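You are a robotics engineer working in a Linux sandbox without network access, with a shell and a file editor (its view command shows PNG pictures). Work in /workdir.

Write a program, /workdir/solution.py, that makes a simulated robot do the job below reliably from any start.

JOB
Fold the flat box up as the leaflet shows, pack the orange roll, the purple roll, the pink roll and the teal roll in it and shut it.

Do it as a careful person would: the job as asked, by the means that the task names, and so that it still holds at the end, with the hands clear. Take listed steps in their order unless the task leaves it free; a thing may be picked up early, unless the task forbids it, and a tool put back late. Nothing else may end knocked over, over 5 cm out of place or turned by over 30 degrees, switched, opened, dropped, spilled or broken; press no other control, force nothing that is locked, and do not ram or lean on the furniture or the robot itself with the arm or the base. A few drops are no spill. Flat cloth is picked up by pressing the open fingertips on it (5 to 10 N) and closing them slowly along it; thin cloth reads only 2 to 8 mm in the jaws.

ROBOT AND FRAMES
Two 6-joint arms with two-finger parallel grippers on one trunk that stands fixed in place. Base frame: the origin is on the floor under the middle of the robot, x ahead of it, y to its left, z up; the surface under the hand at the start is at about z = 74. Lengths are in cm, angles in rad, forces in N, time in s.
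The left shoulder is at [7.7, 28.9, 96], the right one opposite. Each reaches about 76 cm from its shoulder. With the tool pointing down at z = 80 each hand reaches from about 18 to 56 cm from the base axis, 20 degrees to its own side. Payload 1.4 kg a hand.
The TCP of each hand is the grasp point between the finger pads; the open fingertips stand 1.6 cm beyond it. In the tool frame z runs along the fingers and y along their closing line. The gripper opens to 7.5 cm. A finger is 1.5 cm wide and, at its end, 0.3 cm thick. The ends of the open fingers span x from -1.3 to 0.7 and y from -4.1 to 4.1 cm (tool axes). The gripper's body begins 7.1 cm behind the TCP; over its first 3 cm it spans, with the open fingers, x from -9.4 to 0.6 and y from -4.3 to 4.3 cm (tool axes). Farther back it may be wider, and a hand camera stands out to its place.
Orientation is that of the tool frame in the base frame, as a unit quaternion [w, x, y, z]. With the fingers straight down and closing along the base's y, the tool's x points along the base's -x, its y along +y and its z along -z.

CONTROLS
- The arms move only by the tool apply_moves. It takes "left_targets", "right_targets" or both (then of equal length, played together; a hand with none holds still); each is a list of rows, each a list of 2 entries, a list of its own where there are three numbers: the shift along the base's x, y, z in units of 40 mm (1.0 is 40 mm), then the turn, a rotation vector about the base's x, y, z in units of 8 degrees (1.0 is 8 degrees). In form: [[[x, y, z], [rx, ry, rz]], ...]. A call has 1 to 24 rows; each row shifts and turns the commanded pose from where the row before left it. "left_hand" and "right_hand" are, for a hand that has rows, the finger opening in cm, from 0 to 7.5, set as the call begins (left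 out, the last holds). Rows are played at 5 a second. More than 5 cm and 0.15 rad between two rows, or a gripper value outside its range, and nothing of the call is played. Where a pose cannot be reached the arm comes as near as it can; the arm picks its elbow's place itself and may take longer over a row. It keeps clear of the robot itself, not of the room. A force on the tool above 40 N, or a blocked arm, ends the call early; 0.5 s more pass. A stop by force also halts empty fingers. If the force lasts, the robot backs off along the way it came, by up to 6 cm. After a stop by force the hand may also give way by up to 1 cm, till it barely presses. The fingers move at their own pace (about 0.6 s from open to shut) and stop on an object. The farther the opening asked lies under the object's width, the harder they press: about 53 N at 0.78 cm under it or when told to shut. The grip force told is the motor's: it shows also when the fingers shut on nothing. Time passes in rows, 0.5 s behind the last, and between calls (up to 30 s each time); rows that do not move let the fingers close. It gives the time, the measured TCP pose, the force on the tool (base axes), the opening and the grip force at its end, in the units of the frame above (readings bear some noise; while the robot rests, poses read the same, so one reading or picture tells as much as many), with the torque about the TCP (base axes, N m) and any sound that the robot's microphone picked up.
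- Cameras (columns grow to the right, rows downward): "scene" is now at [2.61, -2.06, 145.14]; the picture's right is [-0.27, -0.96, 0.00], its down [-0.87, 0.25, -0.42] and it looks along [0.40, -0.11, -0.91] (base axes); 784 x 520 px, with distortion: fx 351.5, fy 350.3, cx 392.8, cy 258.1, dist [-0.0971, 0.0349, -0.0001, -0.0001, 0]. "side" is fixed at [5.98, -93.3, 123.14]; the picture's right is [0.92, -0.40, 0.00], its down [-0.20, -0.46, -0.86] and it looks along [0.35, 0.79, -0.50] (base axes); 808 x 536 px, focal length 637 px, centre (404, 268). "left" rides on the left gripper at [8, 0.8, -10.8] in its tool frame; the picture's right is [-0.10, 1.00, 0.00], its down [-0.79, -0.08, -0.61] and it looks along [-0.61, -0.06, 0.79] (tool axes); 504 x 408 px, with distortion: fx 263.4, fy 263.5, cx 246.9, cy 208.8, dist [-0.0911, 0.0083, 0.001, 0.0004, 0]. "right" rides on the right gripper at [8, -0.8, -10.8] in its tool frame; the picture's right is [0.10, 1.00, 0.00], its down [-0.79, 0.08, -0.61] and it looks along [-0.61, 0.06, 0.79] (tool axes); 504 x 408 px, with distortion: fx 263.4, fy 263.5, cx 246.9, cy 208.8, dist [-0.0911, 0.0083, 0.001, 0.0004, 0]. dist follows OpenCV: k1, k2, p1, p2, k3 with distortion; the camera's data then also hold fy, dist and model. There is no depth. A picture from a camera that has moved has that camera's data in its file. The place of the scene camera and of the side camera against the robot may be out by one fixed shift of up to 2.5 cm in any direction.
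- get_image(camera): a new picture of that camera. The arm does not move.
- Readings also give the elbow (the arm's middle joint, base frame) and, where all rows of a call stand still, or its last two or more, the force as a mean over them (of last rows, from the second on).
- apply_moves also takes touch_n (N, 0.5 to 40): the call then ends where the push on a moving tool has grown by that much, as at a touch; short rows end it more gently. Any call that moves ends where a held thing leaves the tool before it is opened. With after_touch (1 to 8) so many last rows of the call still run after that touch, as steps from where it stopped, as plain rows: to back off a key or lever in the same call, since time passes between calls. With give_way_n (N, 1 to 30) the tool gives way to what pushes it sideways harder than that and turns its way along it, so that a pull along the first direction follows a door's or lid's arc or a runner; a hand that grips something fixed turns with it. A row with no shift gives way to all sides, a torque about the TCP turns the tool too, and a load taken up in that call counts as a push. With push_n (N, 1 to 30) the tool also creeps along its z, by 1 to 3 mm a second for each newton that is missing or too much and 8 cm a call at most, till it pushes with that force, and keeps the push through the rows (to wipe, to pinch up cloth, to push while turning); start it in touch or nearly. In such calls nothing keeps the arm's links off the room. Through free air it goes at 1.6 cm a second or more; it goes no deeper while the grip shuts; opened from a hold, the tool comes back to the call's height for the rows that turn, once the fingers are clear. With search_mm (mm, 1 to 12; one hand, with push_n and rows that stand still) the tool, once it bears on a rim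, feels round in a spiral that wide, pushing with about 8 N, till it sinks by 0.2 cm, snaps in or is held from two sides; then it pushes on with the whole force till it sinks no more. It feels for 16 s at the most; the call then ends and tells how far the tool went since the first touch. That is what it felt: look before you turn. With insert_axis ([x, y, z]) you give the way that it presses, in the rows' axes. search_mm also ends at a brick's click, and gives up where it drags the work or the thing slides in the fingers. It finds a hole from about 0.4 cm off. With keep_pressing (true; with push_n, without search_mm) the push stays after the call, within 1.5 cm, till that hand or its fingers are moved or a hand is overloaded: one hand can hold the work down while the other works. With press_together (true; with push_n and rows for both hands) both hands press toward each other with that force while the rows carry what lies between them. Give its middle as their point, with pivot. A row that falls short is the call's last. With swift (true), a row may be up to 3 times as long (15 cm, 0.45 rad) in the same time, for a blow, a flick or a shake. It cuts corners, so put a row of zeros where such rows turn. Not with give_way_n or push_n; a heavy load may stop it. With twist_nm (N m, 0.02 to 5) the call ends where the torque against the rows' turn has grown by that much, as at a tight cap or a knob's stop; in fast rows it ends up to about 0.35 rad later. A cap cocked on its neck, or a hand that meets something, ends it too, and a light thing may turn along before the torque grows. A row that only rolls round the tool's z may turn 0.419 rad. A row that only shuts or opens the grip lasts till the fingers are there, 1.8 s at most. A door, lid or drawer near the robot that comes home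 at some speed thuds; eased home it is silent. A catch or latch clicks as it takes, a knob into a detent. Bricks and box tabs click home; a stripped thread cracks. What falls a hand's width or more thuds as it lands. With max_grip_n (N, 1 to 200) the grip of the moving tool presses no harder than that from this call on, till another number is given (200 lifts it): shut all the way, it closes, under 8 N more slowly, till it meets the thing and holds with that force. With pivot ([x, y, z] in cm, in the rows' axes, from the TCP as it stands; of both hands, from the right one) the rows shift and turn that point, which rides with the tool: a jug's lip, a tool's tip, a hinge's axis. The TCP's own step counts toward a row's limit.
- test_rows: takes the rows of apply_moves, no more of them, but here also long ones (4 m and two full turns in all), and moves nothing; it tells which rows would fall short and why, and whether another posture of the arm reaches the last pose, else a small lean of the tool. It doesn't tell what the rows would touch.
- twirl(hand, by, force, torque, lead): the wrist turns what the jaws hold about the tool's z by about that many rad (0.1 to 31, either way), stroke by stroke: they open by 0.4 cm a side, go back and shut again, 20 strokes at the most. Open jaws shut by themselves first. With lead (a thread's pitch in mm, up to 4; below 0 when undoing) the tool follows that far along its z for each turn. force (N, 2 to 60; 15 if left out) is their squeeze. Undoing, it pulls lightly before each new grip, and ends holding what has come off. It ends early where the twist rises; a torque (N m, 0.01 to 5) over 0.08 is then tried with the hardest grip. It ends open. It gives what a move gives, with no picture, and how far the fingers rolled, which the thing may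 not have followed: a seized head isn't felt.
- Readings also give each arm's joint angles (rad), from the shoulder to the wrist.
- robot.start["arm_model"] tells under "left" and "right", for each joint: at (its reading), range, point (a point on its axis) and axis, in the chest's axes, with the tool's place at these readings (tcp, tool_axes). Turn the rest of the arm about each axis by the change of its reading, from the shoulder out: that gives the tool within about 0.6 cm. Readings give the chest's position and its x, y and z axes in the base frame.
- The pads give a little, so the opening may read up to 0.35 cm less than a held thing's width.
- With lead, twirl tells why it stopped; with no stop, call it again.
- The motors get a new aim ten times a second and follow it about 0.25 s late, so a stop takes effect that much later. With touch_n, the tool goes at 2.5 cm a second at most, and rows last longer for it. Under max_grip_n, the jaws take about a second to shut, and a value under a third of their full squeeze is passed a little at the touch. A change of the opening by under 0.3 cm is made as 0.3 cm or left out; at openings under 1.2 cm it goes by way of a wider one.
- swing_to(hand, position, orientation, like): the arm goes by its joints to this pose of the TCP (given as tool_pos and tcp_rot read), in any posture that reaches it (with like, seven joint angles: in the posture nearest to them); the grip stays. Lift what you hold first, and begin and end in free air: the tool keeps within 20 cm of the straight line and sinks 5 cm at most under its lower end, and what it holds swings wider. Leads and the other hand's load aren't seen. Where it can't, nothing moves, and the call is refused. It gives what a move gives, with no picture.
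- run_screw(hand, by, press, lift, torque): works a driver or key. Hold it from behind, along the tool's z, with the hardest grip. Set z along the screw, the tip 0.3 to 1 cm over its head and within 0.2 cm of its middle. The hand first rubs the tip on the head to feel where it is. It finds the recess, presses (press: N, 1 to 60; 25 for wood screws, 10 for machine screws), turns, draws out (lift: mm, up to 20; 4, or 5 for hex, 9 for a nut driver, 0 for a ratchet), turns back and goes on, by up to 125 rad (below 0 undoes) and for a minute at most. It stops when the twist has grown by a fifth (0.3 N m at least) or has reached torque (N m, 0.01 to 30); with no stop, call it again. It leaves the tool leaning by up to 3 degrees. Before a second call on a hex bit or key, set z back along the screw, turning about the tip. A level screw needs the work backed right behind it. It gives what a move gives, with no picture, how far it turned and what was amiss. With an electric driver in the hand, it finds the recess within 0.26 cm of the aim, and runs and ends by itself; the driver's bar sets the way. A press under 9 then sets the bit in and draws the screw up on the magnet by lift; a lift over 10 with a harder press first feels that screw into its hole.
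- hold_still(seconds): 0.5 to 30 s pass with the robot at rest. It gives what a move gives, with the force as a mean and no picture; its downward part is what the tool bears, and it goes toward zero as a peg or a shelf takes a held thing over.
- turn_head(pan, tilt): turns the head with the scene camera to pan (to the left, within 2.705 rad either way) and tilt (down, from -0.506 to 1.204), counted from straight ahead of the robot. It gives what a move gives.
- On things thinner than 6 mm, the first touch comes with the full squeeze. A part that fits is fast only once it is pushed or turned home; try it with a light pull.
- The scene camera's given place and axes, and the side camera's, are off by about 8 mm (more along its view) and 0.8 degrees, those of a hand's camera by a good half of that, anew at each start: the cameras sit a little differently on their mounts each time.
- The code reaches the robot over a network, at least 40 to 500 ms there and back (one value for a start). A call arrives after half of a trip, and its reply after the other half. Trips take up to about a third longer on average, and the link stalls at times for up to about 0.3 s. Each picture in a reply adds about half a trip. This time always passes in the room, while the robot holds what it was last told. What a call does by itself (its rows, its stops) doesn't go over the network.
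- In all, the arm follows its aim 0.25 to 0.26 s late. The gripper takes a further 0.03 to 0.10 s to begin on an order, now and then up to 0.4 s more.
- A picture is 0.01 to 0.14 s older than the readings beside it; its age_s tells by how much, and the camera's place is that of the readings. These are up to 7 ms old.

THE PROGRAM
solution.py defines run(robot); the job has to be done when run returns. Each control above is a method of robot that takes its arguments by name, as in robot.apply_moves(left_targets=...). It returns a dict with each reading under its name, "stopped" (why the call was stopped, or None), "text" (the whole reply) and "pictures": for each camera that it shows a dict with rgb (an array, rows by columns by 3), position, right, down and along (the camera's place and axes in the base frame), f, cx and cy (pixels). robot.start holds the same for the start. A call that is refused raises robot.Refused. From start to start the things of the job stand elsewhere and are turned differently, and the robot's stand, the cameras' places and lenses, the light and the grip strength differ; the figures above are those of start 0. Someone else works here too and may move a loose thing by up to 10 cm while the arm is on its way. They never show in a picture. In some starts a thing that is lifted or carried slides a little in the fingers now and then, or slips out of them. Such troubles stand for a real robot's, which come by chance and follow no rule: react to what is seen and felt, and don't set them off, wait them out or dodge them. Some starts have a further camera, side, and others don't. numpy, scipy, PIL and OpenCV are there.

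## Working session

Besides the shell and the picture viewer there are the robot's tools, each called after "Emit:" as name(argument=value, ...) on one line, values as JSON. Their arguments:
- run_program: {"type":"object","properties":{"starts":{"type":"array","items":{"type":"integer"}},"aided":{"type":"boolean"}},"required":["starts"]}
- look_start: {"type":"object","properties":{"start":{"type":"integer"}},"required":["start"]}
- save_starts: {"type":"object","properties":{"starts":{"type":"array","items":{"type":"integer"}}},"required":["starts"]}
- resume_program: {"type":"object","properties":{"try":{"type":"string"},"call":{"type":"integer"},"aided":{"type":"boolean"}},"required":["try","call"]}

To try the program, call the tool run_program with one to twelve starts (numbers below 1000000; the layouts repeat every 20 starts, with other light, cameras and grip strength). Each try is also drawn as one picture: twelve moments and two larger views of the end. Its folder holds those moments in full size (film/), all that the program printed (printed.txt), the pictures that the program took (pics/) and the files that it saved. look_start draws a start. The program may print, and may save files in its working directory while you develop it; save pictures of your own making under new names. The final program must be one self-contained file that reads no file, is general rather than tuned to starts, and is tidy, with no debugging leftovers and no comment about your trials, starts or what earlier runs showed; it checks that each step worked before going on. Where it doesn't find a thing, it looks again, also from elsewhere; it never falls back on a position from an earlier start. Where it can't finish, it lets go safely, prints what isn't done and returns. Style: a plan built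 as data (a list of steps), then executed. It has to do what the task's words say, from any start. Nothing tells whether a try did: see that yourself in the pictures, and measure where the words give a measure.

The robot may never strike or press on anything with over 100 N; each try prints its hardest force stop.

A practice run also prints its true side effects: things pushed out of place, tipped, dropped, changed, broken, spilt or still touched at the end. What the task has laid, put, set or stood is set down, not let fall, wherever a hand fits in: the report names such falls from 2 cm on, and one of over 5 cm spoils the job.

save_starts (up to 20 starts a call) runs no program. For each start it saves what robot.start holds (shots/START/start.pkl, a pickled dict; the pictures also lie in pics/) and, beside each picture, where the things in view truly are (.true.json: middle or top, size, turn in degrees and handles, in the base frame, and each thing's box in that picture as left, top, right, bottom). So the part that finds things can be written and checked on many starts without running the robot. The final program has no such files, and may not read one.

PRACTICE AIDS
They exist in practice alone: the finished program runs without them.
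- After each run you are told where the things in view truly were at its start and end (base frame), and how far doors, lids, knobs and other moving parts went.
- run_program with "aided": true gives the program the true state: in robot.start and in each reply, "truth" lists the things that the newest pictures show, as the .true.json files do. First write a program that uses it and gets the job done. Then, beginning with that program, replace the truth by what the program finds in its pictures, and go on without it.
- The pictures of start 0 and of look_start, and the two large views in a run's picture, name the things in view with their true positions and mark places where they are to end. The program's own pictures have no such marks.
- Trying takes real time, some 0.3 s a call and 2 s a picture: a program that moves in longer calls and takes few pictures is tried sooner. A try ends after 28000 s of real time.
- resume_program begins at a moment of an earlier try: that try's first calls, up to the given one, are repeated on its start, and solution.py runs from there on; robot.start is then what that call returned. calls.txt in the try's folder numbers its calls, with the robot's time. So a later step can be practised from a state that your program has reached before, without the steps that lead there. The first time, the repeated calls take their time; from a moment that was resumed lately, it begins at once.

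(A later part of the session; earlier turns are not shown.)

Emit:
run_program(starts=[80,84,86,87,89,90,91,92,93,94,98,99], aided=true)

```text
start 80: the program ran to its end; ended at 2663 s after 1250 calls; force stops 0; side effects: none; picture: runs/116_start80/film.png
truly, at the start (base frame, cm): flat box middle [30.7, -24.7, 74.1], turned -175.0 degrees; orange roll middle [35.7, 11.8, 75.5], turned -140.0 degrees; flat box inside top [30.7, -24.9, 74.3], turned -175.0 degrees; purple roll middle [35.7, 3.2, 75.5], turned -105.0 degrees; pink roll middle [44.3, 11.8, 75.5], turned -70.0 degrees; teal roll middle [44.3, 3.2, 75.5], turned -35.0 degrees; flat box left side middle [40.8, -23.8, 74.1], turned to 0.0 degrees (shut 90.0, open 0.0); flat box front wall middle [29.7, -14.1, 74.1], turned to -0.0 degrees (shut 90.0, open 0.0); flat box wall top middle [29.5, -11.9, 74.1], turned to 0.0 degrees (shut 90.0, open 0.0); flat box right side middle [20.6, -25.6, 74.1], turned to 0.0 degrees (shut 90.0, open 0.0); flat box back wall middle [31.7, -35.3, 74.1], turned to -0.0 degrees (shut 90.0, open 0.0); flat box left front ear middle [39.8, -13.1, 74.1], turned to 0.0 degrees (shut 90.0, open 0.0); flat box inner wall middle [29.3, -9.6, 74.1], turned to 0.0 degrees (shut 90.0, open 0.0); flat box right front ear middle [19.7, -14.9, 74.1], turned to 0.0 degrees (shut 90.0, open 0.0); flat box left back ear middle [41.7, -34.3, 74.1], turned to 0.0 degrees (shut 90.0, open 0.0); flat box right back ear middle [21.6, -36.1, 74.1], turned to 0.0 degrees (shut 90.0, open 0.0)
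truly, at the end (base frame, cm): flat box middle [38.7, -10.6, 74.1], turned 175.0 degrees; flat box inside top [38.6, -10.8, 74.3], turned 175.0 degrees; purple roll middle [41.7, -14.4, 75.4], turned -106.0 degrees; pink roll middle [35.5, -7.1, 75.4], turned -85.0 degrees; teal roll middle [43.0, -7.9, 75.4], turned 144.0 degrees; door lever middle [8.9, 57.2, 102.1], turned to -0.0 degrees (shut 0.0, open 40.0); label roll tray middle [40.0, 7.7, 74.6], turned -91.0 degrees
truly, parts that move: flat box left side turns from 90 (shut) to 0 (open) degrees: 0 at the start, 0 to 143.4 on the way, 89.5 at the end; flat box front wall turns from 90 (shut) to 0 (open) degrees: -0 at the start, -1.5 to 90.8 on the way, 89.2 at the end; flat box wall top turns from 90 (shut) to 0 (open) degrees: 0 at the start, -0.1 to 108.3 on the way, 93.1 at the end; flat box right side turns from 90 (shut) to 0 (open) degrees: 0 at the start, 0 to 148.8 on the way, 89.5 at the end; flat box back wall turns from 90 (shut) to 0 (open) degrees: -0 at the start, -1 to 90.7 on the way, 86.9 at the end; flat box left front ear turns from 90 (shut) to 0 (open) degrees: 0 at the start, -16.1 to 150.3 on the way, 89.5 at the end; flat box inner wall turns from 90 (shut) to 0 (open) degrees: 0 at the start, -2.6 to 109.5 on the way, 86.1 at the end; flat box right front ear turns from 90 (shut) to 0 (open) degrees: 0 at the start, -28.5 to 161 on the way, 89.5 at the end
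Trying to fold the near back ear in: right hand out of reach, approached as far as the arm can: row 3 (row 3: the arm would meet the robot's body; short by 0.8 cm and 0.017 rad)
all done

start 84: the program ran to its end; ended at 2532 s after 1311 calls; force stops 1, the hardest at 40 N; side effects: none; picture: runs/116_start84/film.png
truly, at the start (base frame, cm): flat box middle [32.6, -15.0, 74.1], turned -157.0 degrees; orange roll middle [31.0, 20.2, 75.5], turned -141.0 degrees; flat box inside top [32.6, -15.2, 74.3], turned -157.0 degrees; purple roll middle [30.8, 11.6, 75.5], turned -106.0 degrees; pink roll middle [39.6, 20.1, 75.5], turned -71.0 degrees; teal roll middle [39.4, 11.5, 75.5], turned -36.0 degrees; flat box front wall middle [28.4, -5.3, 74.1], turned to -0.0 degrees (shut 90.0, open 0.0); flat box wall top middle [27.5, -3.1, 74.1], turned to 0.0 degrees (shut 90.0, open 0.0); flat box inner wall middle [26.6, -1.1, 74.1], turned to 0.0 degrees (shut 90.0, open 0.0); flat box left side middle [41.9, -11.1, 74.1], turned to 0.0 degrees (shut 90.0, open 0.0); flat box left front ear middle [37.7, -1.2, 74.1], turned to 0.0 degrees (shut 90.0, open 0.0); flat box right side middle [23.3, -19.0, 74.1], turned to 0.0 degrees (shut 90.0, open 0.0); flat box right front ear middle [19.1, -9.1, 74.1], turned to 0.0 degrees (shut 90.0, open 0.0); label roll tray middle [35.2, 15.8, 74.6], turned -91.0 degrees; flat box back wall middle [36.7, -24.8, 74.1], turned to -0.0 degrees (shut 90.0, open 0.0); flat box left back ear middle [46.0, -20.8, 74.1], turned to 0.0 degrees (shut 90.0, open 0.0)
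truly, at the end (base frame, cm): flat box middle [38.8, -11.9, 74.1], turned 176.0 degrees; orange roll middle [35.1, -14.9, 75.4], turned -84.0 degrees; flat box inside top [38.8, -12.1, 74.3], turned 176.0 degrees; purple roll middle [41.6, -15.3, 75.4], turned -90.0 degrees; pink roll middle [35.6, -8.6, 75.4], turned -88.0 degrees; teal roll middle [41.6, -9.4, 75.4], turned 8.0 degrees; label roll tray middle [35.0, 15.2, 74.6], turned -91.0 degrees; door lever middle [3.9, 67.2, 102.1], turned to -0.0 degrees (shut 0.0, open 40.0)
truly, parts that move: flat box front wall turns from 90 (shut) to 0 (open) degrees: -0 at the start, -1.8 to 90.9 on the way, 89.2 at the end; flat box wall top turns from 90 (shut) to 0 (open) degrees: 0 at the start, -0.1 to 105.6 on the way, 90.7 at the end; flat box inner wall turns from 90 (shut) to 0 (open) degrees: 0 at the start, -1 to 110.3 on the way, 88.3 at the end; flat box left side turns from 90 (shut) to 0 (open) degrees: 0 at the start, 0 to 145.9 on the way, 89.5 at the end; flat box left front ear turns from 90 (shut) to 0 (open) degrees: 0 at the start, -20.5 to 144.5 on the way, 89.5 at the end; flat box right side turns from 90 (shut) to 0 (open) degrees: 0 at the start, 0 to 146.6 on the way, 89.5 at the end; flat box right front ear turns from 90 (shut) to 0 (open) degrees: 0 at the start, -22.4 to 162.8 on the way, 89.5 at the end; flat box back wall turns from 90 (shut) to 0 (open) degrees: -0 at the start, -1.5 to 90.7 on the way, 87 at the end
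all done

start 86: the program ran to its end; ended at 3204 s after 1306 calls; force stops 1, the hardest at 40 N; side effects: none; picture: runs/116_start86/film.png
truly, at the start (base frame, cm): flat box middle [32.9, -22.8, 74.1], turned -164.0 degrees; orange roll middle [31.2, 13.1, 75.5], turned -143.0 degrees; flat box inside top [33.0, -23.0, 74.3], turned -164.0 degrees; purple roll middle [30.8, 4.5, 75.5], turned -108.0 degrees; pink roll middle [39.8, 12.7, 75.5], turned -73.0 degrees; teal roll middle [39.4, 4.1, 75.5], turned -38.0 degrees; flat box front wall middle [29.9, -12.6, 74.1], turned to -0.0 degrees (shut 90.0, open 0.0); flat box left side middle [42.6, -20.0, 74.1], turned to 0.0 degrees (shut 90.0, open 0.0); flat box wall top middle [29.3, -10.4, 74.1], turned to 0.0 degrees (shut 90.0, open 0.0); flat box left front ear middle [39.6, -9.7, 74.1], turned to 0.0 degrees (shut 90.0, open 0.0); flat box right side middle [23.2, -25.7, 74.1], turned to 0.0 degrees (shut 90.0, open 0.0); flat box inner wall middle [28.7, -8.3, 74.1], turned to 0.0 degrees (shut 90.0, open 0.0); flat box back wall middle [35.9, -33.0, 74.1], turned to -0.0 degrees (shut 90.0, open 0.0); flat box right front ear middle [20.2, -15.4, 74.1], turned to 0.0 degrees (shut 90.0, open 0.0); flat box left back ear middle [45.6, -30.1, 74.1], turned to 0.0 degrees (shut 90.0, open 0.0); flat box right back ear middle [26.2, -35.8, 74.1], turned to 0.0 degrees (shut 90.0, open 0.0)
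truly, at the end (base frame, cm): flat box middle [42.0, -11.8, 74.1], turned 173.0 degrees; orange roll middle [38.2, -14.6, 75.4], turned -106.0 degrees; flat box inside top [42.0, -11.9, 74.3], turned 173.0 degrees; purple roll middle [45.1, -18.5, 75.5], turned -144.0 degrees; pink roll middle [39.0, -7.8, 75.4], turned -91.0 degrees; teal roll middle [47.0, -14.2, 76.6], turned 71.0 degrees; flat box lid flap middle [38.4, -39.5, 82.6], turned to 56.8 degrees (shut 90.0, open 0.0); flat box right lid wing middle [31.9, -30.3, 79.8], turned to 91.3 degrees (shut 90.0, open 0.0); door lever middle [3.9, 57.2, 102.1], turned to -0.0 degrees (shut 0.0, open 40.0); flat box lid middle [39.5, -31.6, 78.3], turned to -0.9 degrees (shut 90.0, open 0.0); label roll tray middle [34.0, 7.8, 74.6], turned -92.0 degrees; flat box left lid wing middle [47.1, -32.3, 79.8], turned to 89.6 degrees (shut 90.0, open 0.0)
truly, parts that move: flat box front wall turns from 90 (shut) to 0 (open) degrees: -0 at the start, -1.4 to 90.8 on the way, 89.2 at the end; flat box left side turns from 90 (shut) to 0 (open) degrees: 0 at the start, 0 to 149.4 on the way, 89 at the end; flat box wall top turns from 90 (shut) to 0 (open) degrees: 0 at the start, -0.1 to 98.6 on the way, 90.5 at the end; flat box left front ear turns from 90 (shut) to 0 (open) degrees: 0 at the start, -30.7 to 152.5 on the way, 89.5 at the end; flat box right side turns from 90 (shut) to 0 (open) degrees: 0 at the start, 0 to 148.2 on the way, 89 at the end; flat box inner wall turns from 90 (shut) to 0 (open) degrees: 0 at the start, -0.7 to 111.2 on the way, 88.4 at the end; flat box back wall turns from 90 (shut) to 0 (open) degrees: -0 at the start, -7.8 to 61.4 on the way, 21 at the end; flat box right front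 ear turns from 90 (shut) to 0 (open) degrees: 0 at the start, -27.6 to 162.2 on the way, 89.5 at the end
Trying to roll the inner wall in and lock its tabs: the tabs do not go into their slots
Trying to pack the teal roll: the teal roll is not where it was
Trying to pack the teal roll: the teal roll is not where it was
Trying to pack the teal roll: the teal roll is not where it was
Trying to pack the teal roll: the teal roll is not where it was
Trying to pack the teal roll: the teal roll is not where it was
Trying to pack the teal roll: the teal roll is not where it was
Trying to pack the teal roll: the teal roll is not where it was
Not done from step 18 pack the teal roll

start 87: the program ran to its end; ended at 2828 s after 1264 calls; force stops 3, the hardest at 40 N; side effects: none; picture: runs/116_start87/film.png
truly, at the start (base frame, cm): flat box middle [26.1, -20.5, 74.1], turned -171.0 degrees; orange roll middle [26.5, 20.3, 75.5], turned -146.0 degrees; flat box inside top [26.1, -20.6, 74.3], turned -171.0 degrees; purple roll middle [25.6, 11.8, 75.5], turned -111.0 degrees; pink roll middle [35.0, 19.4, 75.5], turned -76.0 degrees; teal roll middle [34.1, 10.8, 75.5], turned -41.0 degrees; label roll tray middle [30.3, 15.6, 74.6], turned -96.0 degrees; flat box wall top middle [24.1, -7.7, 74.1], turned to 0.0 degrees (shut 90.0, open 0.0); flat box inner wall middle [23.7, -5.5, 74.1], turned to 0.0 degrees (shut 90.0, open 0.0); flat box front wall middle [24.4, -10.0, 74.1], turned to -0.0 degrees (shut 90.0, open 0.0); flat box left front ear middle [34.4, -8.3, 74.1], turned to 0.0 degrees (shut 90.0, open 0.0); flat box left side middle [36.1, -18.9, 74.1], turned to 0.0 degrees (shut 90.0, open 0.0); flat box right side middle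 [16.1, -22.1, 74.1], turned to 0.0 degrees (shut 90.0, open 0.0); flat box back wall middle [27.8, -31.0, 74.1], turned to -0.0 degrees (shut 90.0, open 0.0); flat box left back ear middle [37.7, -29.3, 74.1], turned to 0.0 degrees (shut 90.0, open 0.0); flat box right back ear middle [17.8, -32.5, 74.1], turned to 0.0 degrees (shut 90.0, open 0.0)
truly, at the end (base frame, cm): flat box middle [41.3, -11.0, 74.1], turned 179.0 degrees; orange roll middle [37.8, -13.6, 75.4], turned -90.0 degrees; flat box inside top [41.3, -11.1, 74.3], turned 179.0 degrees; purple roll middle [44.4, -14.6, 75.4], turned -174.0 degrees; pink roll middle [38.5, -7.1, 75.4], turned -99.0 degrees; teal roll middle [44.4, -8.3, 75.4], turned 30.0 degrees; label roll tray middle [30.5, 15.4, 74.6], turned -96.0 degrees; door lever middle [-1.1, 62.2, 102.1], turned to -0.0 degrees (shut 0.0, open 40.0)
truly, parts that move: flat box wall top turns from 90 (shut) to 0 (open) degrees: 0 at the start, -0.1 to 105.9 on the way, 92.4 at the end; flat box inner wall turns from 90 (shut) to 0 (open) degrees: 0 at the start, -0.7 to 111.7 on the way, 87.1 at the end; flat box front wall turns from 90 (shut) to 0 (open) degrees: -0 at the start, -3.2 to 90.8 on the way, 89.3 at the end; flat box left front ear turns from 90 (shut) to 0 (open) degrees: 0 at the start, -26.9 to 151.8 on the way, 89.5 at the end; flat box left side turns from 90 (shut) to 0 (open) degrees: 0 at the start, 0 to 147.9 on the way, 89.3 at the end; flat box right side turns from 90 (shut) to 0 (open) degrees: 0 at the start, 0 to 148.8 on the way, 89.5 at the end; flat box back wall turns from 90 (shut) to 0 (open) degrees: -0 at the start, -7.2 to 90.7 on the way, 86.9 at the end; flat box left back ear turns from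 90 (shut) to 0 (open) degrees: 0 at the start, -27.3 to 161.7 on the way, 89.2 at the end
Trying to roll the inner wall in and lock its tabs: the tabs do not go into their slots
all done

start 89: the program ran to its end; ended at 2690 s after 1337 calls; force stops 0; side effects: none; picture: runs/116_start89/film.png
truly, at the start (base frame, cm): flat box middle [43.9, -13.4, 74.1], turned -170.0 degrees; orange roll middle [41.6, 24.7, 75.5], turned -147.0 degrees; flat box inside top [43.9, -13.5, 74.3], turned -170.0 degrees; purple roll middle [40.5, 16.2, 75.5], turned -112.0 degrees; pink roll middle [50.1, 23.7, 75.5], turned -77.0 degrees; teal roll middle [49.1, 15.1, 75.5], turned -42.0 degrees; label roll tray middle [45.3, 19.9, 74.6], turned -97.0 degrees; flat box right front ear middle [32.1, -4.5, 74.1], turned to 0.0 degrees (shut 90.0, open 0.0); flat box right side middle [33.9, -15.1, 74.1], turned to 0.0 degrees (shut 90.0, open 0.0); flat box front wall middle [42.1, -2.9, 74.1], turned to -0.0 degrees (shut 90.0, open 0.0); flat box wall top middle [41.7, -0.6, 74.1], turned to 0.0 degrees (shut 90.0, open 0.0); flat box inner wall middle [41.3, 1.6, 74.1], turned to 0.0 degrees (shut 90.0, open 0.0); flat box right back ear middle [35.7, -25.5, 74.1], turned to 0.0 degrees (shut 90.0, open 0.0); flat box back wall middle [45.7, -23.8, 74.1], turned to -0.0 degrees (shut 90.0, open 0.0); flat box left front ear middle [52.0, -1.1, 74.1], turned to 0.0 degrees (shut 90.0, open 0.0); flat box left side middle [53.9, -11.7, 74.1], turned to 0.0 degrees (shut 90.0, open 0.0)
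truly, at the end (base frame, cm): flat box middle [39.7, -9.6, 74.1], turned 179.0 degrees; orange roll middle [36.8, -13.1, 75.4], turned -86.0 degrees; flat box inside top [39.7, -9.8, 74.3], turned 179.0 degrees; purple roll middle [43.4, -13.0, 75.4], turned -36.0 degrees; pink roll middle [36.5, -6.3, 75.4], turned -92.0 degrees; teal roll middle [43.1, -6.5, 75.4], turned -12.0 degrees; door lever middle [13.9, 67.2, 102.1], turned to -0.0 degrees (shut 0.0, open 40.0); label roll tray middle [45.3, 19.9, 74.6], turned -97.0 degrees
truly, parts that move: flat box right front ear turns from 90 (shut) to 0 (open) degrees: 0 at the start, -21.9 to 165.7 on the way, 89.5 at the end; flat box right side turns from 90 (shut) to 0 (open) degrees: 0 at the start, 0 to 146 on the way, 89.5 at the end; flat box front wall turns from 90 (shut) to 0 (open) degrees: -0 at the start, -2.5 to 90.8 on the way, 89.2 at the end; flat box wall top turns from 90 (shut) to 0 (open) degrees: 0 at the start, -0.1 to 104.9 on the way, 90.4 at the end; flat box inner wall turns from 90 (shut) to 0 (open) degrees: 0 at the start, -1.2 to 111.5 on the way, 88.5 at the end; flat box right back ear turns from 90 (shut) to 0 (open) degrees: 0 at the start, -22.2 to 162.9 on the way, 89.6 at the end; flat box back wall turns from 90 (shut) to 0 (open) degrees: -0 at the start, -3.1 to 90.7 on the way, 87 at the end; flat box left front ear turns from 90 (shut) to 0 (open) degrees: 0 at the start, -27.8 to 150.5 on the way, 89.5 at the end
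all done

start 90: the program ran to its end; ended at 2823 s after 1471 calls; force stops 0; side effects: none; picture: runs/116_start90/film.png
truly, at the start (base frame, cm): flat box middle [32.1, -17.1, 74.1], turned -167.0 degrees; orange roll middle [30.7, 16.8, 75.5], turned -140.0 degrees; flat box inside top [32.1, -17.2, 74.3], turned -167.0 degrees; purple roll middle [30.7, 8.2, 75.5], turned -105.0 degrees; pink roll middle [39.3, 16.8, 75.5], turned -70.0 degrees; teal roll middle [39.3, 8.2, 75.5], turned -35.0 degrees; flat box front wall middle [29.7, -6.7, 74.1], turned to -0.0 degrees (shut 90.0, open 0.0); label roll tray middle [35.0, 12.5, 74.6], turned -90.0 degrees; flat box wall top middle [29.2, -4.5, 74.1], turned to 0.0 degrees (shut 90.0, open 0.0); flat box right front ear middle [19.9, -8.8, 74.1], turned to 0.0 degrees (shut 90.0, open 0.0); flat box inner wall middle [28.7, -2.3, 74.1], turned to 0.0 degrees (shut 90.0, open 0.0); flat box right side middle [22.2, -19.3, 74.1], turned to 0.0 degrees (shut 90.0, open 0.0); flat box left front ear middle [39.5, -4.3, 74.1], turned to 0.0 degrees (shut 90.0, open 0.0); flat box left side middle [42.0, -14.8, 74.1], turned to 0.0 degrees (shut 90.0, open 0.0); flat box back wall middle [34.4, -27.4, 74.1], turned to -0.0 degrees (shut 90.0, open 0.0); flat box right back ear middle [24.6, -29.6, 74.1], turned to 0.0 degrees (shut 90.0, open 0.0)
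truly, at the end (base frame, cm): flat box middle [38.8, -9.1, 74.1], turned 172.0 degrees; orange roll middle [35.2, -12.1, 75.4], turned 4.0 degrees; flat box inside top [38.8, -9.3, 74.3], turned 172.0 degrees; purple roll middle [41.3, -12.6, 75.4], turned -94.0 degrees; pink roll middle [35.4, -6.2, 75.4], turned -90.0 degrees; teal roll middle [42.9, -6.6, 75.4], turned 3.0 degrees; label roll tray middle [34.9, 12.4, 74.6], turned -90.0 degrees; door lever middle [3.9, 62.2, 102.1], turned to -0.0 degrees (shut 0.0, open 40.0); flat box wall top middle [40.0, -0.8, 78.0], turned to 91.7 degrees (shut 90.0, open 0.0); flat box right front ear middle [34.3, -0.1, 76.1], turned to 89.5 degrees (shut 90.0, open 0.0); flat box front wall middle [40.0, -0.5, 76.1], turned to 89.2 degrees (shut 90.0, open 0.0); flat box inner wall middle [39.9, -1.2, 76.1], turned to 87.3 degrees (shut 90.0, open 0.0)
truly, parts that move: flat box front wall turns from 90 (shut) to 0 (open) degrees: -0 at the start, -1.4 to 91.1 on the way, 89.2 at the end; flat box wall top turns from 90 (shut) to 0 (open) degrees: 0 at the start, -0.1 to 107.3 on the way, 91.7 at the end; flat box right front ear turns from 90 (shut) to 0 (open) degrees: 0 at the start, -20.9 to 164.6 on the way, 89.5 at the end; flat box inner wall turns from 90 (shut) to 0 (open) degrees: 0 at the start, -1.1 to 110.1 on the way, 87.3 at the end; flat box right side turns from 90 (shut) to 0 (open) degrees: 0 at the start, 0 to 145.8 on the way, 89.5 at the end; flat box left front ear turns from 90 (shut) to 0 (open) degrees: 0 at the start, -26 to 152.5 on the way, 89.5 at the end; flat box left side turns from 90 (shut) to 0 (open) degrees: 0 at the start, 0 to 147.7 on the way, 89.5 at the end; flat box back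 wall turns from 90 (shut) to 0 (open) degrees: -0 at the start, -9 to 90.7 on the way, 86.9 at the end
Trying to fold the far side up: the fingers missed the far side
all done

start 91: the program ran to its end; ended at 2266 s after 1165 calls; force stops 2, the hardest at 40 N; side effects: none; picture: runs/116_start91/film.png
truly, at the start (base frame, cm): flat box middle [40.1, -27.1, 74.1], turned -180.0 degrees; orange roll middle [41.1, 8.8, 75.5], turned -144.0 degrees; flat box inside top [40.1, -27.3, 74.3], turned -180.0 degrees; purple roll middle [40.4, 0.2, 75.5], turned -109.0 degrees; pink roll middle [49.6, 8.2, 75.5], turned -74.0 degrees; teal roll middle [49.0, -0.4, 75.5], turned -39.0 degrees; flat box right front ear middle [30.0, -16.4, 74.1], turned to 0.0 degrees (shut 90.0, open 0.0); flat box front wall middle [40.1, -16.5, 74.1], turned to -0.0 degrees (shut 90.0, open 0.0); flat box right side middle [29.9, -27.1, 74.1], turned to 0.0 degrees (shut 90.0, open 0.0); flat box wall top middle [40.1, -14.2, 74.1], turned to 0.0 degrees (shut 90.0, open 0.0); flat box inner wall middle [40.1, -11.9, 74.1], turned to 0.0 degrees (shut 90.0, open 0.0); flat box left front ear middle [50.1, -16.3, 74.1], turned to 0.0 degrees (shut 90.0, open 0.0); flat box right back ear middle [30.0, -37.6, 74.1], turned to 0.0 degrees (shut 90.0, open 0.0); flat box left side middle [50.2, -27.1, 74.1], turned to 0.0 degrees (shut 90.0, open 0.0); flat box back wall middle [40.1, -37.7, 74.1], turned to -0.0 degrees (shut 90.0, open 0.0); label roll tray middle [45.0, 4.2, 74.6], turned -94.0 degrees
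truly, at the end (base frame, cm): flat box middle [39.8, -14.1, 74.1], turned 170.0 degrees; orange roll middle [35.8, -16.6, 75.4], turned -100.0 degrees; flat box inside top [39.8, -14.3, 74.3], turned 170.0 degrees; purple roll middle [42.3, -17.8, 75.4], turned -52.0 degrees; pink roll middle [37.3, -9.7, 75.4], turned -106.0 degrees; teal roll middle [43.2, -11.7, 75.4], turned 35.0 degrees; door lever middle [13.9, 52.2, 102.1], turned to -0.0 degrees (shut 0.0, open 40.0); flat box right back ear middle [32.5, -21.3, 76.1], turned to 89.6 degrees (shut 90.0, open 0.0); flat box back wall middle [38.3, -22.7, 76.1], turned to 86.9 degrees (shut 90.0, open 0.0); flat box left back ear middle [44.2, -23.4, 76.1], turned to 89.6 degrees (shut 90.0, open 0.0)
truly, parts that move: flat box right front ear turns from 90 (shut) to 0 (open) degrees: 0 at the start, -31 to 162.3 on the way, 89.5 at the end; flat box front wall turns from 90 (shut) to 0 (open) degrees: -0 at the start, -1.9 to 90.8 on the way, 89.3 at the end; flat box right side turns from 90 (shut) to 0 (open) degrees: 0 at the start, 0 to 149.6 on the way, 89.5 at the end; flat box wall top turns from 90 (shut) to 0 (open) degrees: 0 at the start, 0 to 100.1 on the way, 88.5 at the end; flat box inner wall turns from 90 (shut) to 0 (open) degrees: 0 at the start, -1 to 110.6 on the way, 91.5 at the end; flat box left front ear turns from 90 (shut) to 0 (open) degrees: 0 at the start, -19.8 to 152.9 on the way, 89.5 at the end; flat box right back ear turns from 90 (shut) to 0 (open) degrees: 0 at the start, -31.4 to 164 on the way, 89.6 at the end; flat box left side turns from 90 (shut) to 0 (open) degrees: 0 at the start, 0 to 145.5 on the way, 89.5 at the end
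all done

start 92: the program ran to its end; ended at 2448 s after 1254 calls; force stops 0; side effects: none; picture: runs/116_start92/film.png
truly, at the start (base frame, cm): flat box middle [36.2, -30.8, 74.1], turned -175.0 degrees; orange roll middle [36.2, 13.1, 75.5], turned -144.0 degrees; flat box inside top [36.2, -30.9, 74.3], turned -175.0 degrees; purple roll middle [35.6, 4.5, 75.5], turned -109.0 degrees; pink roll middle [44.8, 12.5, 75.5], turned -74.0 degrees; teal roll middle [44.1, 3.9, 75.5], turned -39.0 degrees; flat box front wall middle [35.4, -20.2, 74.1], turned to -0.0 degrees (shut 90.0, open 0.0); flat box wall top middle [35.2, -17.9, 74.1], turned to 0.0 degrees (shut 90.0, open 0.0); flat box inner wall middle [35.0, -15.7, 74.1], turned to 0.0 degrees (shut 90.0, open 0.0); flat box right front ear middle [25.3, -20.9, 74.1], turned to 0.0 degrees (shut 90.0, open 0.0); flat box left front ear middle [45.4, -19.2, 74.1], turned to 0.0 degrees (shut 90.0, open 0.0); door lever middle [8.9, 57.2, 102.1], turned to -0.0 degrees (shut 0.0, open 40.0); flat box right side middle [26.1, -31.6, 74.1], turned to 0.0 degrees (shut 90.0, open 0.0); flat box left side middle [46.3, -30.0, 74.1], turned to 0.0 degrees (shut 90.0, open 0.0); flat box back wall middle [37.1, -41.4, 74.1], turned to -0.0 degrees (shut 90.0, open 0.0); flat box right back ear middle [27.0, -42.1, 74.1], turned to 0.0 degrees (shut 90.0, open 0.0)
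truly, at the end (base frame, cm): flat box middle [39.6, -10.8, 74.1], turned 173.0 degrees; orange roll middle [35.3, -13.9, 75.4], turned 50.0 degrees; flat box inside top [39.6, -11.0, 74.3], turned 173.0 degrees; purple roll middle [42.2, -14.0, 75.4], turned -97.0 degrees; pink roll middle [36.9, -7.3, 75.4], turned -93.0 degrees; teal roll middle [42.4, -8.4, 75.4], turned 55.0 degrees; door lever middle [8.9, 57.2, 102.1], turned to -0.0 degrees (shut 0.0, open 40.0); label roll tray middle [39.6, 7.6, 74.6], turned -95.0 degrees; flat box wall top middle [40.7, -2.5, 78.1], turned to 89.9 degrees (shut 90.0, open 0.0)
truly, parts that move: flat box front wall turns from 90 (shut) to 0 (open) degrees: -0 at the start, -1.5 to 91 on the way, 89.2 at the end; flat box wall top turns from 90 (shut) to 0 (open) degrees: 0 at the start, -0.1 to 99 on the way, 89.9 at the end; flat box inner wall turns from 90 (shut) to 0 (open) degrees: 0 at the start, -1.2 to 110.1 on the way, 89.1 at the end; flat box right front ear turns from 90 (shut) to 0 (open) degrees: 0 at the start, -25.7 to 162.4 on the way, 89.5 at the end; flat box left front ear turns from 90 (shut) to 0 (open) degrees: 0 at the start, -24.7 to 140.1 on the way, 89.5 at the end; door lever turns from 0 (shut) to 40 (open) degrees: -0 at the start, -0 to -0 on the way, -0 at the end; flat box right side turns from 90 (shut) to 0 (open) degrees: 0 at the start, 0 to 147.7 on the way, 89.5 at the end; flat box left side turns from 90 (shut) to 0 (open) degrees: 0 at the start, 0 to 147.3 on the way, 89.5 at the end
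Trying to pack the teal roll: the teal roll slipped
all done

start 93: the program ran to its end; ended at 3315 s after 1423 calls; force stops 1, the hardest at 40 N; side effects: none; picture: runs/116_start93/film.png
truly, at the start (base frame, cm): flat box middle [35.3, -24.7, 74.1], turned 177.0 degrees; orange roll middle [39.6, 6.5, 75.5], turned -134.0 degrees; flat box inside top [35.3, -24.9, 74.3], turned 177.0 degrees; purple roll middle [40.5, -2.1, 75.5], turned -99.0 degrees; pink roll middle [48.1, 7.4, 75.5], turned -64.0 degrees; teal roll middle [49.1, -1.1, 75.5], turned -29.0 degrees; door lever middle [13.9, 52.2, 102.1], turned to -0.0 degrees (shut 0.0, open 40.0); flat box back wall middle [34.8, -35.4, 74.1], turned to -0.0 degrees (shut 90.0, open 0.0); flat box right side middle [25.2, -24.2, 74.1], turned to -0.0 degrees (shut 90.0, open 0.0); flat box right back ear middle [24.7, -34.7, 74.1], turned to 0.0 degrees (shut 90.0, open 0.0); flat box left side middle [45.4, -25.3, 74.1], turned to 0.0 degrees (shut 90.0, open 0.0); flat box left back ear middle [44.8, -35.8, 74.1], turned to 0.0 degrees (shut 90.0, open 0.0); flat box front wall middle [35.9, -14.1, 74.1], turned to -0.0 degrees (shut 90.0, open 0.0); flat box wall top middle [36.1, -11.8, 74.1], turned to 0.0 degrees (shut 90.0, open 0.0); flat box right front ear middle [25.9, -13.5, 74.1], turned to 0.0 degrees (shut 90.0, open 0.0); flat box left front ear middle [46.0, -14.6, 74.1], turned to 0.0 degrees (shut 90.0, open 0.0)
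truly, at the end (base frame, cm): flat box middle [37.5, -16.6, 74.1], turned 172.0 degrees; orange roll middle [33.8, -19.6, 75.4], turned -92.0 degrees; flat box inside top [37.5, -16.8, 74.3], turned 172.0 degrees; purple roll middle [40.0, -20.8, 75.4], turned -41.0 degrees; pink roll middle [34.8, -13.0, 75.4], turned -81.0 degrees; teal roll middle [40.9, -14.7, 75.4], turned 30.0 degrees; door lever middle [13.9, 52.2, 102.1], turned to -0.0 degrees (shut 0.0, open 40.0); flat box right back ear middle [30.5, -24.0, 76.1], turned to 89.7 degrees (shut 90.0, open 0.0); flat box back wall middle [36.3, -25.3, 76.1], turned to 87.0 degrees (shut 90.0, open 0.0); flat box left back ear middle [42.2, -25.7, 76.1], turned to 89.7 degrees (shut 90.0, open 0.0); label roll tray middle [44.3, 2.7, 74.6], turned -84.0 degrees
truly, parts that move: door lever turns from 0 (shut) to 40 (open) degrees: -0 at the start, -0 to -0 on the way, -0 at the end; flat box back wall turns from 90 (shut) to 0 (open) degrees: -0 at the start, -1.2 to 90.7 on the way, 87 at the end; flat box right side turns from 90 (shut) to 0 (open) degrees: -0 at the start, -0 to 148.2 on the way, 89.5 at the end; flat box right back ear turns from 90 (shut) to 0 (open) degrees: 0 at the start, -27.7 to 162.3 on the way, 89.7 at the end; flat box left side turns from 90 (shut) to 0 (open) degrees: 0 at the start, 0 to 145.9 on the way, 89.5 at the end; flat box left back ear turns from 90 (shut) to 0 (open) degrees: 0 at the start, -21.9 to 162 on the way, 89.7 at the end; flat box front wall turns from 90 (shut) to 0 (open) degrees: -0 at the start, -1.4 to 90.8 on the way, 89.2 at the end; flat box wall top turns from 90 (shut) to 0 (open) degrees: 0 at the start, -0.1 to 98.4 on the way, 90.2 at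 the end
Trying to fold the front wall up: the arms cannot reach the box as they need to
all done

start 94: the program ran to its end; ended at 2324 s after 1161 calls; force stops 1, the hardest at 40 N; side effects: none; picture: runs/116_start94/film.png
truly, at the start (base frame, cm): flat box middle [35.2, -19.3, 74.1], turned 147.0 degrees; orange roll middle [31.4, 14.2, 75.5], turned -146.0 degrees; flat box inside top [35.1, -19.4, 74.3], turned 147.0 degrees; purple roll middle [30.5, 5.6, 75.5], turned -111.0 degrees; pink roll middle [40.0, 13.2, 75.5], turned -76.0 degrees; teal roll middle [39.0, 4.7, 75.5], turned -41.0 degrees; label roll tray middle [35.2, 9.4, 74.6], turned -96.0 degrees; flat box right side middle [26.7, -13.8, 74.1], turned to 0.0 degrees (shut 90.0, open 0.0); flat box right front ear middle [32.5, -4.8, 74.1], turned to 0.0 degrees (shut 90.0, open 0.0); flat box front wall middle [40.9, -10.3, 74.1], turned to -0.0 degrees (shut 90.0, open 0.0); flat box wall top middle [42.2, -8.4, 74.1], turned to 0.0 degrees (shut 90.0, open 0.0); flat box inner wall middle [43.4, -6.5, 74.1], turned to 0.0 degrees (shut 90.0, open 0.0); flat box right back ear middle [21.0, -22.7, 74.1], turned to 0.0 degrees (shut 90.0, open 0.0); flat box back wall middle [29.5, -28.2, 74.1], turned to -0.0 degrees (shut 90.0, open 0.0); flat box left side middle [43.7, -24.7, 74.1], turned to 0.0 degrees (shut 90.0, open 0.0); flat box left front ear middle [49.5, -15.7, 74.1], turned to 0.0 degrees (shut 90.0, open 0.0)
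truly, at the end (base frame, cm): flat box middle [39.6, -10.3, 74.1], turned 176.0 degrees; orange roll middle [36.2, -13.9, 75.4], turned -119.0 degrees; flat box inside top [39.6, -10.4, 74.3], turned 176.0 degrees; purple roll middle [42.3, -13.7, 75.4], turned -100.0 degrees; pink roll middle [36.1, -6.9, 75.4], turned -95.0 degrees; teal roll middle [42.7, -7.4, 75.4], turned 50.0 degrees; door lever middle [3.9, 57.2, 102.1], turned to -0.0 degrees (shut 0.0, open 40.0); label roll tray middle [35.1, 9.6, 74.6], turned -96.0 degrees; flat box right back ear middle [33.1, -18.2, 76.1], turned to 90.3 degrees (shut 90.0, open 0.0)
truly, parts that move: flat box right side turns from 90 (shut) to 0 (open) degrees: 0 at the start, 0 to 147.7 on the way, 89.5 at the end; flat box right front ear turns from 90 (shut) to 0 (open) degrees: 0 at the start, -25.4 to 165 on the way, 89.5 at the end; flat box front wall turns from 90 (shut) to 0 (open) degrees: -0 at the start, -3.5 to 90.9 on the way, 89.3 at the end; flat box wall top turns from 90 (shut) to 0 (open) degrees: 0 at the start, -0.1 to 100.8 on the way, 90.9 at the end; flat box inner wall turns from 90 (shut) to 0 (open) degrees: 0 at the start, 0 to 110.9 on the way, 88.7 at the end; flat box right back ear turns from 90 (shut) to 0 (open) degrees: 0 at the start, -25.7 to 162.6 on the way, 90.3 at the end; flat box back wall turns from 90 (shut) to 0 (open) degrees: -0 at the start, -9.6 to 90.7 on the way, 87.6 at the end; flat box left side turns from 90 (shut) to 0 (open) degrees: 0 at the start, 0 to 149.1 on the way, 89.5 at the end
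all done

start 98: the program ran to its end; ended at 3407 s after 1757 calls; force stops 1, the hardest at 40 N; side effects: none; picture: runs/116_start98/film.png
truly, at the start (base frame, cm): flat box middle [39.5, -10.4, 74.1], turned 173.0 degrees; orange roll middle [35.6, 22.8, 75.5], turned -141.0 degrees; flat box inside top [39.4, -10.5, 74.3], turned 173.0 degrees; purple roll middle [35.4, 14.2, 75.5], turned -106.0 degrees; pink roll middle [44.2, 22.6, 75.5], turned -71.0 degrees; teal roll middle [44.0, 14.0, 75.5], turned -36.0 degrees; flat box right side middle [29.4, -9.2, 74.1], turned to 0.0 degrees (shut 90.0, open 0.0); label roll tray middle [39.8, 18.4, 74.6], turned -91.0 degrees; flat box right front ear middle [30.7, 1.5, 74.1], turned to 0.0 degrees (shut 90.0, open 0.0); flat box right back ear middle [28.2, -19.7, 74.1], turned to 0.0 degrees (shut 90.0, open 0.0); flat box front wall middle [40.7, 0.2, 74.1], turned to -0.0 degrees (shut 90.0, open 0.0); flat box wall top middle [40.9, 2.5, 74.1], turned to 0.0 degrees (shut 90.0, open 0.0); flat box inner wall middle [41.2, 4.7, 74.1], turned to 0.0 degrees (shut 90.0, open 0.0); flat box back wall middle [38.3, -20.9, 74.1], turned to -0.0 degrees (shut 90.0, open 0.0); flat box left side middle [49.5, -11.5, 74.1], turned to 0.0 degrees (shut 90.0, open 0.0); flat box left front ear middle [50.7, -0.8, 74.1], turned to 0.0 degrees (shut 90.0, open 0.0)
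truly, at the end (base frame, cm): flat box middle [41.7, -12.4, 74.1], turned 173.0 degrees; orange roll middle [38.3, -16.0, 75.4], turned -82.0 degrees; flat box inside top [41.6, -12.5, 74.3], turned 173.0 degrees; purple roll middle [44.3, -16.0, 75.4], turned -146.0 degrees; pink roll middle [38.8, -8.7, 75.4], turned -88.0 degrees; teal roll middle [44.1, -9.3, 75.4], turned -10.0 degrees; label roll tray middle [40.1, 18.3, 74.6], turned -91.0 degrees; door lever middle [8.9, 67.2, 102.1], turned to -0.0 degrees (shut 0.0, open 40.0)
truly, parts that move: flat box right side turns from 90 (shut) to 0 (open) degrees: 0 at the start, 0 to 145.9 on the way, 89.5 at the end; flat box right front ear turns from 90 (shut) to 0 (open) degrees: 0 at the start, -21.7 to 162.5 on the way, 89.5 at the end; flat box right back ear turns from 90 (shut) to 0 (open) degrees: 0 at the start, -22 to 163.9 on the way, 89.6 at the end; flat box front wall turns from 90 (shut) to 0 (open) degrees: -0 at the start, -2.1 to 91.2 on the way, 89.2 at the end; flat box wall top turns from 90 (shut) to 0 (open) degrees: 0 at the start, -0.1 to 103.4 on the way, 90.4 at the end; flat box inner wall turns from 90 (shut) to 0 (open) degrees: 0 at the start, -1 to 110.6 on the way, 88.7 at the end; flat box back wall turns from 90 (shut) to 0 (open) degrees: -0 at the start, -11.3 to 90.7 on the way, 86.9 at the end; flat box left side turns from 90 (shut) to 0 (open) degrees: 0 at the start, 0 to 147.4 on the way, 88.9 at the end
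Trying to fold the near side up: the fingers missed the near side
Trying to fold the front wall up: the front wall does not stay up
all done

start 99: the program ran to its end; ended at 3174 s after 1340 calls; force stops 0; side effects: none; picture: runs/116_start99/film.png
truly, at the start (base frame, cm): flat box middle [33.9, -22.4, 74.1], turned -162.0 degrees; orange roll middle [35.9, 12.6, 75.5], turned -140.0 degrees; flat box inside top [34.0, -22.5, 74.3], turned -162.0 degrees; purple roll middle [35.9, 4.0, 75.5], turned -105.0 degrees; pink roll middle [44.5, 12.6, 75.5], turned -70.0 degrees; teal roll middle [44.5, 4.0, 75.5], turned -35.0 degrees; flat box front wall middle [30.6, -12.3, 74.1], turned to -0.0 degrees (shut 90.0, open 0.0); flat box left side middle [43.5, -19.2, 74.1], turned to 0.0 degrees (shut 90.0, open 0.0); flat box wall top middle [29.9, -10.1, 74.1], turned to 0.0 degrees (shut 90.0, open 0.0); flat box left front ear middle [40.2, -9.0, 74.1], turned to 0.0 degrees (shut 90.0, open 0.0); flat box inner wall middle [29.2, -7.9, 74.1], turned to 0.0 degrees (shut 90.0, open 0.0); flat box right side middle [24.3, -25.5, 74.1], turned to 0.0 degrees (shut 90.0, open 0.0); flat box right front ear middle [21.0, -15.3, 74.1], turned to 0.0 degrees (shut 90.0, open 0.0); flat box back wall middle [37.2, -32.5, 74.1], turned to -0.0 degrees (shut 90.0, open 0.0); flat box left back ear middle [46.8, -29.3, 74.1], turned to 0.0 degrees (shut 90.0, open 0.0); flat box right back ear middle [27.6, -35.5, 74.1], turned to 0.0 degrees (shut 90.0, open 0.0)
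truly, at the end (base frame, cm): flat box middle [40.0, -11.2, 74.1], turned 177.0 degrees; orange roll middle [36.2, -14.6, 75.4], turned 56.0 degrees; flat box inside top [39.9, -11.3, 74.3], turned 177.0 degrees; purple roll middle [42.3, -14.6, 75.4], turned -58.0 degrees; pink roll middle [36.2, -8.3, 75.4], turned -85.0 degrees; teal roll middle [43.0, -8.8, 75.4], turned 38.0 degrees; door lever middle [8.9, 57.2, 102.1], turned to -0.0 degrees (shut 0.0, open 40.0); label roll tray middle [40.1, 7.5, 74.6], turned -90.0 degrees; flat box right back ear middle [33.6, -19.2, 76.1], turned to 89.6 degrees (shut 90.0, open 0.0)
truly, parts that move: flat box front wall turns from 90 (shut) to 0 (open) degrees: -0 at the start, -0.7 to 90.7 on the way, 89.2 at the end; flat box left side turns from 90 (shut) to 0 (open) degrees: 0 at the start, 0 to 148.9 on the way, 89.5 at the end; flat box wall top turns from 90 (shut) to 0 (open) degrees: 0 at the start, -0.1 to 114.2 on the way, 90.7 at the end; flat box left front ear turns from 90 (shut) to 0 (open) degrees: 0 at the start, -29.3 to 152.1 on the way, 89.5 at the end; flat box inner wall turns from 90 (shut) to 0 (open) degrees: 0 at the start, -1.3 to 110.2 on the way, 88.3 at the end; flat box right side turns from 90 (shut) to 0 (open) degrees: 0 at the start, 0 to 149.2 on the way, 89.5 at the end; flat box right front ear turns from 90 (shut) to 0 (open) degrees: 0 at the start, -30.1 to 162 on the way, 89.5 at the end; flat box back wall turns from 90 (shut) to 0 (open) degrees: -0 at the start, -8.7 to 90.7 on the way, 87 at the end
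all done
```

```bash
cd /workdir; ls; ls -d *116* 2>/dev/null | head -20; ls tries 2>/dev/null | tail -15; cat dg.sh
```

```text
__pycache__
build.py
c.sh
cam.py
cc.sh
common.py
devbot.py
dg.sh
dup.py
dv.py
dw.py
e17.py
e18.py
e19.py
e20.py
e21.py
e22.py
e23.py
e24.py
e25.py
e26.py
e27.py
e28.py
e29.py
e30.py
e31.py
e32.py
e33.py
e33t.py
e34.py
e35.py
e36.py
e37.py
e38.py
e39.py
e40.py
e41.py
e42.py
e43.py
e44.py
e45.py
e46.py
e47.py
e48.py
e49.py
e50.py
ed.py
f.sh
final.py
final_run.py
flatfit.py
fr.py
fr2.py
l.sh
lifts.py
lk.py
lw.py
mk.sh
mock.py
mont.py
old
p.sh
p1.py
p2.py
p3.py
p4.py
pics
rl.py
runs
shots
show.sh
solution.py
src
start0
t11.py
t12.py
t13.py
t14.py
t15.py
t16.py
t17.py
t18.py
t19.py
t20.py
t21.py
t22.py
t23.py
t24.py
t25.py
t26.py
t27.py
t28.py
t29.py
t30.py
t31.py
t32.py
t33.py
t34.py
t35.py
t36.py
t37.py
t38.py
t39.py
t40.py
t41.py
t42.py
t43.py
t44.py
t45.py
t46.py
tk.py
tv.py
v
#!/bin/bash
# digest: dg.sh RUN_startN from_step to_step
sed -n "/^== $2 /,/^== $3 /p" /workdir/runs/$1/notes.txt | grep -v -E "^(thumb|KEY|TEXT)" | sed -E 's/^(FOLD [^|]*)\|.*/\1/; s/^FOLD ([a-z]+) [0-9>]+ est ([0-9]+) rest ([-0-9 ]+) (S[0-9]+) /F\2,\3,\4/; s/^curl .*(right|left)/curl/; s/^room \[[^]]*\]/room/; s/^slide.*/slide/; s/stopped in row//; s/; the comm.*//; s/ +/ /g; s/^(== [0-9]+) .* call/\1 call/; s/the box is not seen.*/UNSEEN/' | cut -c1-${W:-130} | tr '\n' ';' | sed 's/==/\n==/g'; echo
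```

```bash
cd /workdir; W=200 ./dg.sh 116_start86 15 20 | head -150
```

```text
== 15 call 1169;pack orange right 0 45 90;1187 done 61s cpu 8 B39,-12,-2 d0.2,-0.2,0.1;
== 16 call 1187;pack purple right -7 45 60;1202 done 42s cpu 6 B39,-12,-2 d0.0,-0.3,0.8;
== 17 call 1202;pack pink left -28 0 345;pack pink right 14 30 15;1223 done 60s cpu 8 B40,-11,-2 d0.7,-0.2,0.4;
== 18 call 1223;pack teal right -7 30 45;room -0.39 1 [ 42. -12. -5.86];slide;pack teal right -28 75 135;pack teal right -28 150 120;FAILED the teal roll is not where it was;1255 failed fbe79/89 B42,-12,-7 d-0.1,-0.2,1.4;pack teal right -28 165 120;FAILED the teal roll is not where it was;1263 failed flap57/57 B42,-12,-7 d0.8,0.0,0.8;pack teal right -28 165 120;FAILED the teal roll is not where it was;1271 failed B42,-12,-7 d0.9,0.0,0.8;pack teal right -28 165 120;FAILED the teal roll is not where it was;1279 failed B42,-12,-7 d0.8,0.0,0.8;pack teal right -28 165 120;FAILED the teal roll is not where it was;1287 failed B42,-12,-7 d0.8,0.0,0.8;pack teal right -28 165 120;FAILED the teal roll is not where it was;1295 failed B42,-12,-7 d0.8,0.1,0.8;pack teal right -28 165 120;FAILED the teal roll is not where it was;1303 failed B42,-12,-7 d0.8,0.1,0.8;1303 done 604s cpu 378 B42,-12,-7 d0.8,0.1,0.8;
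```

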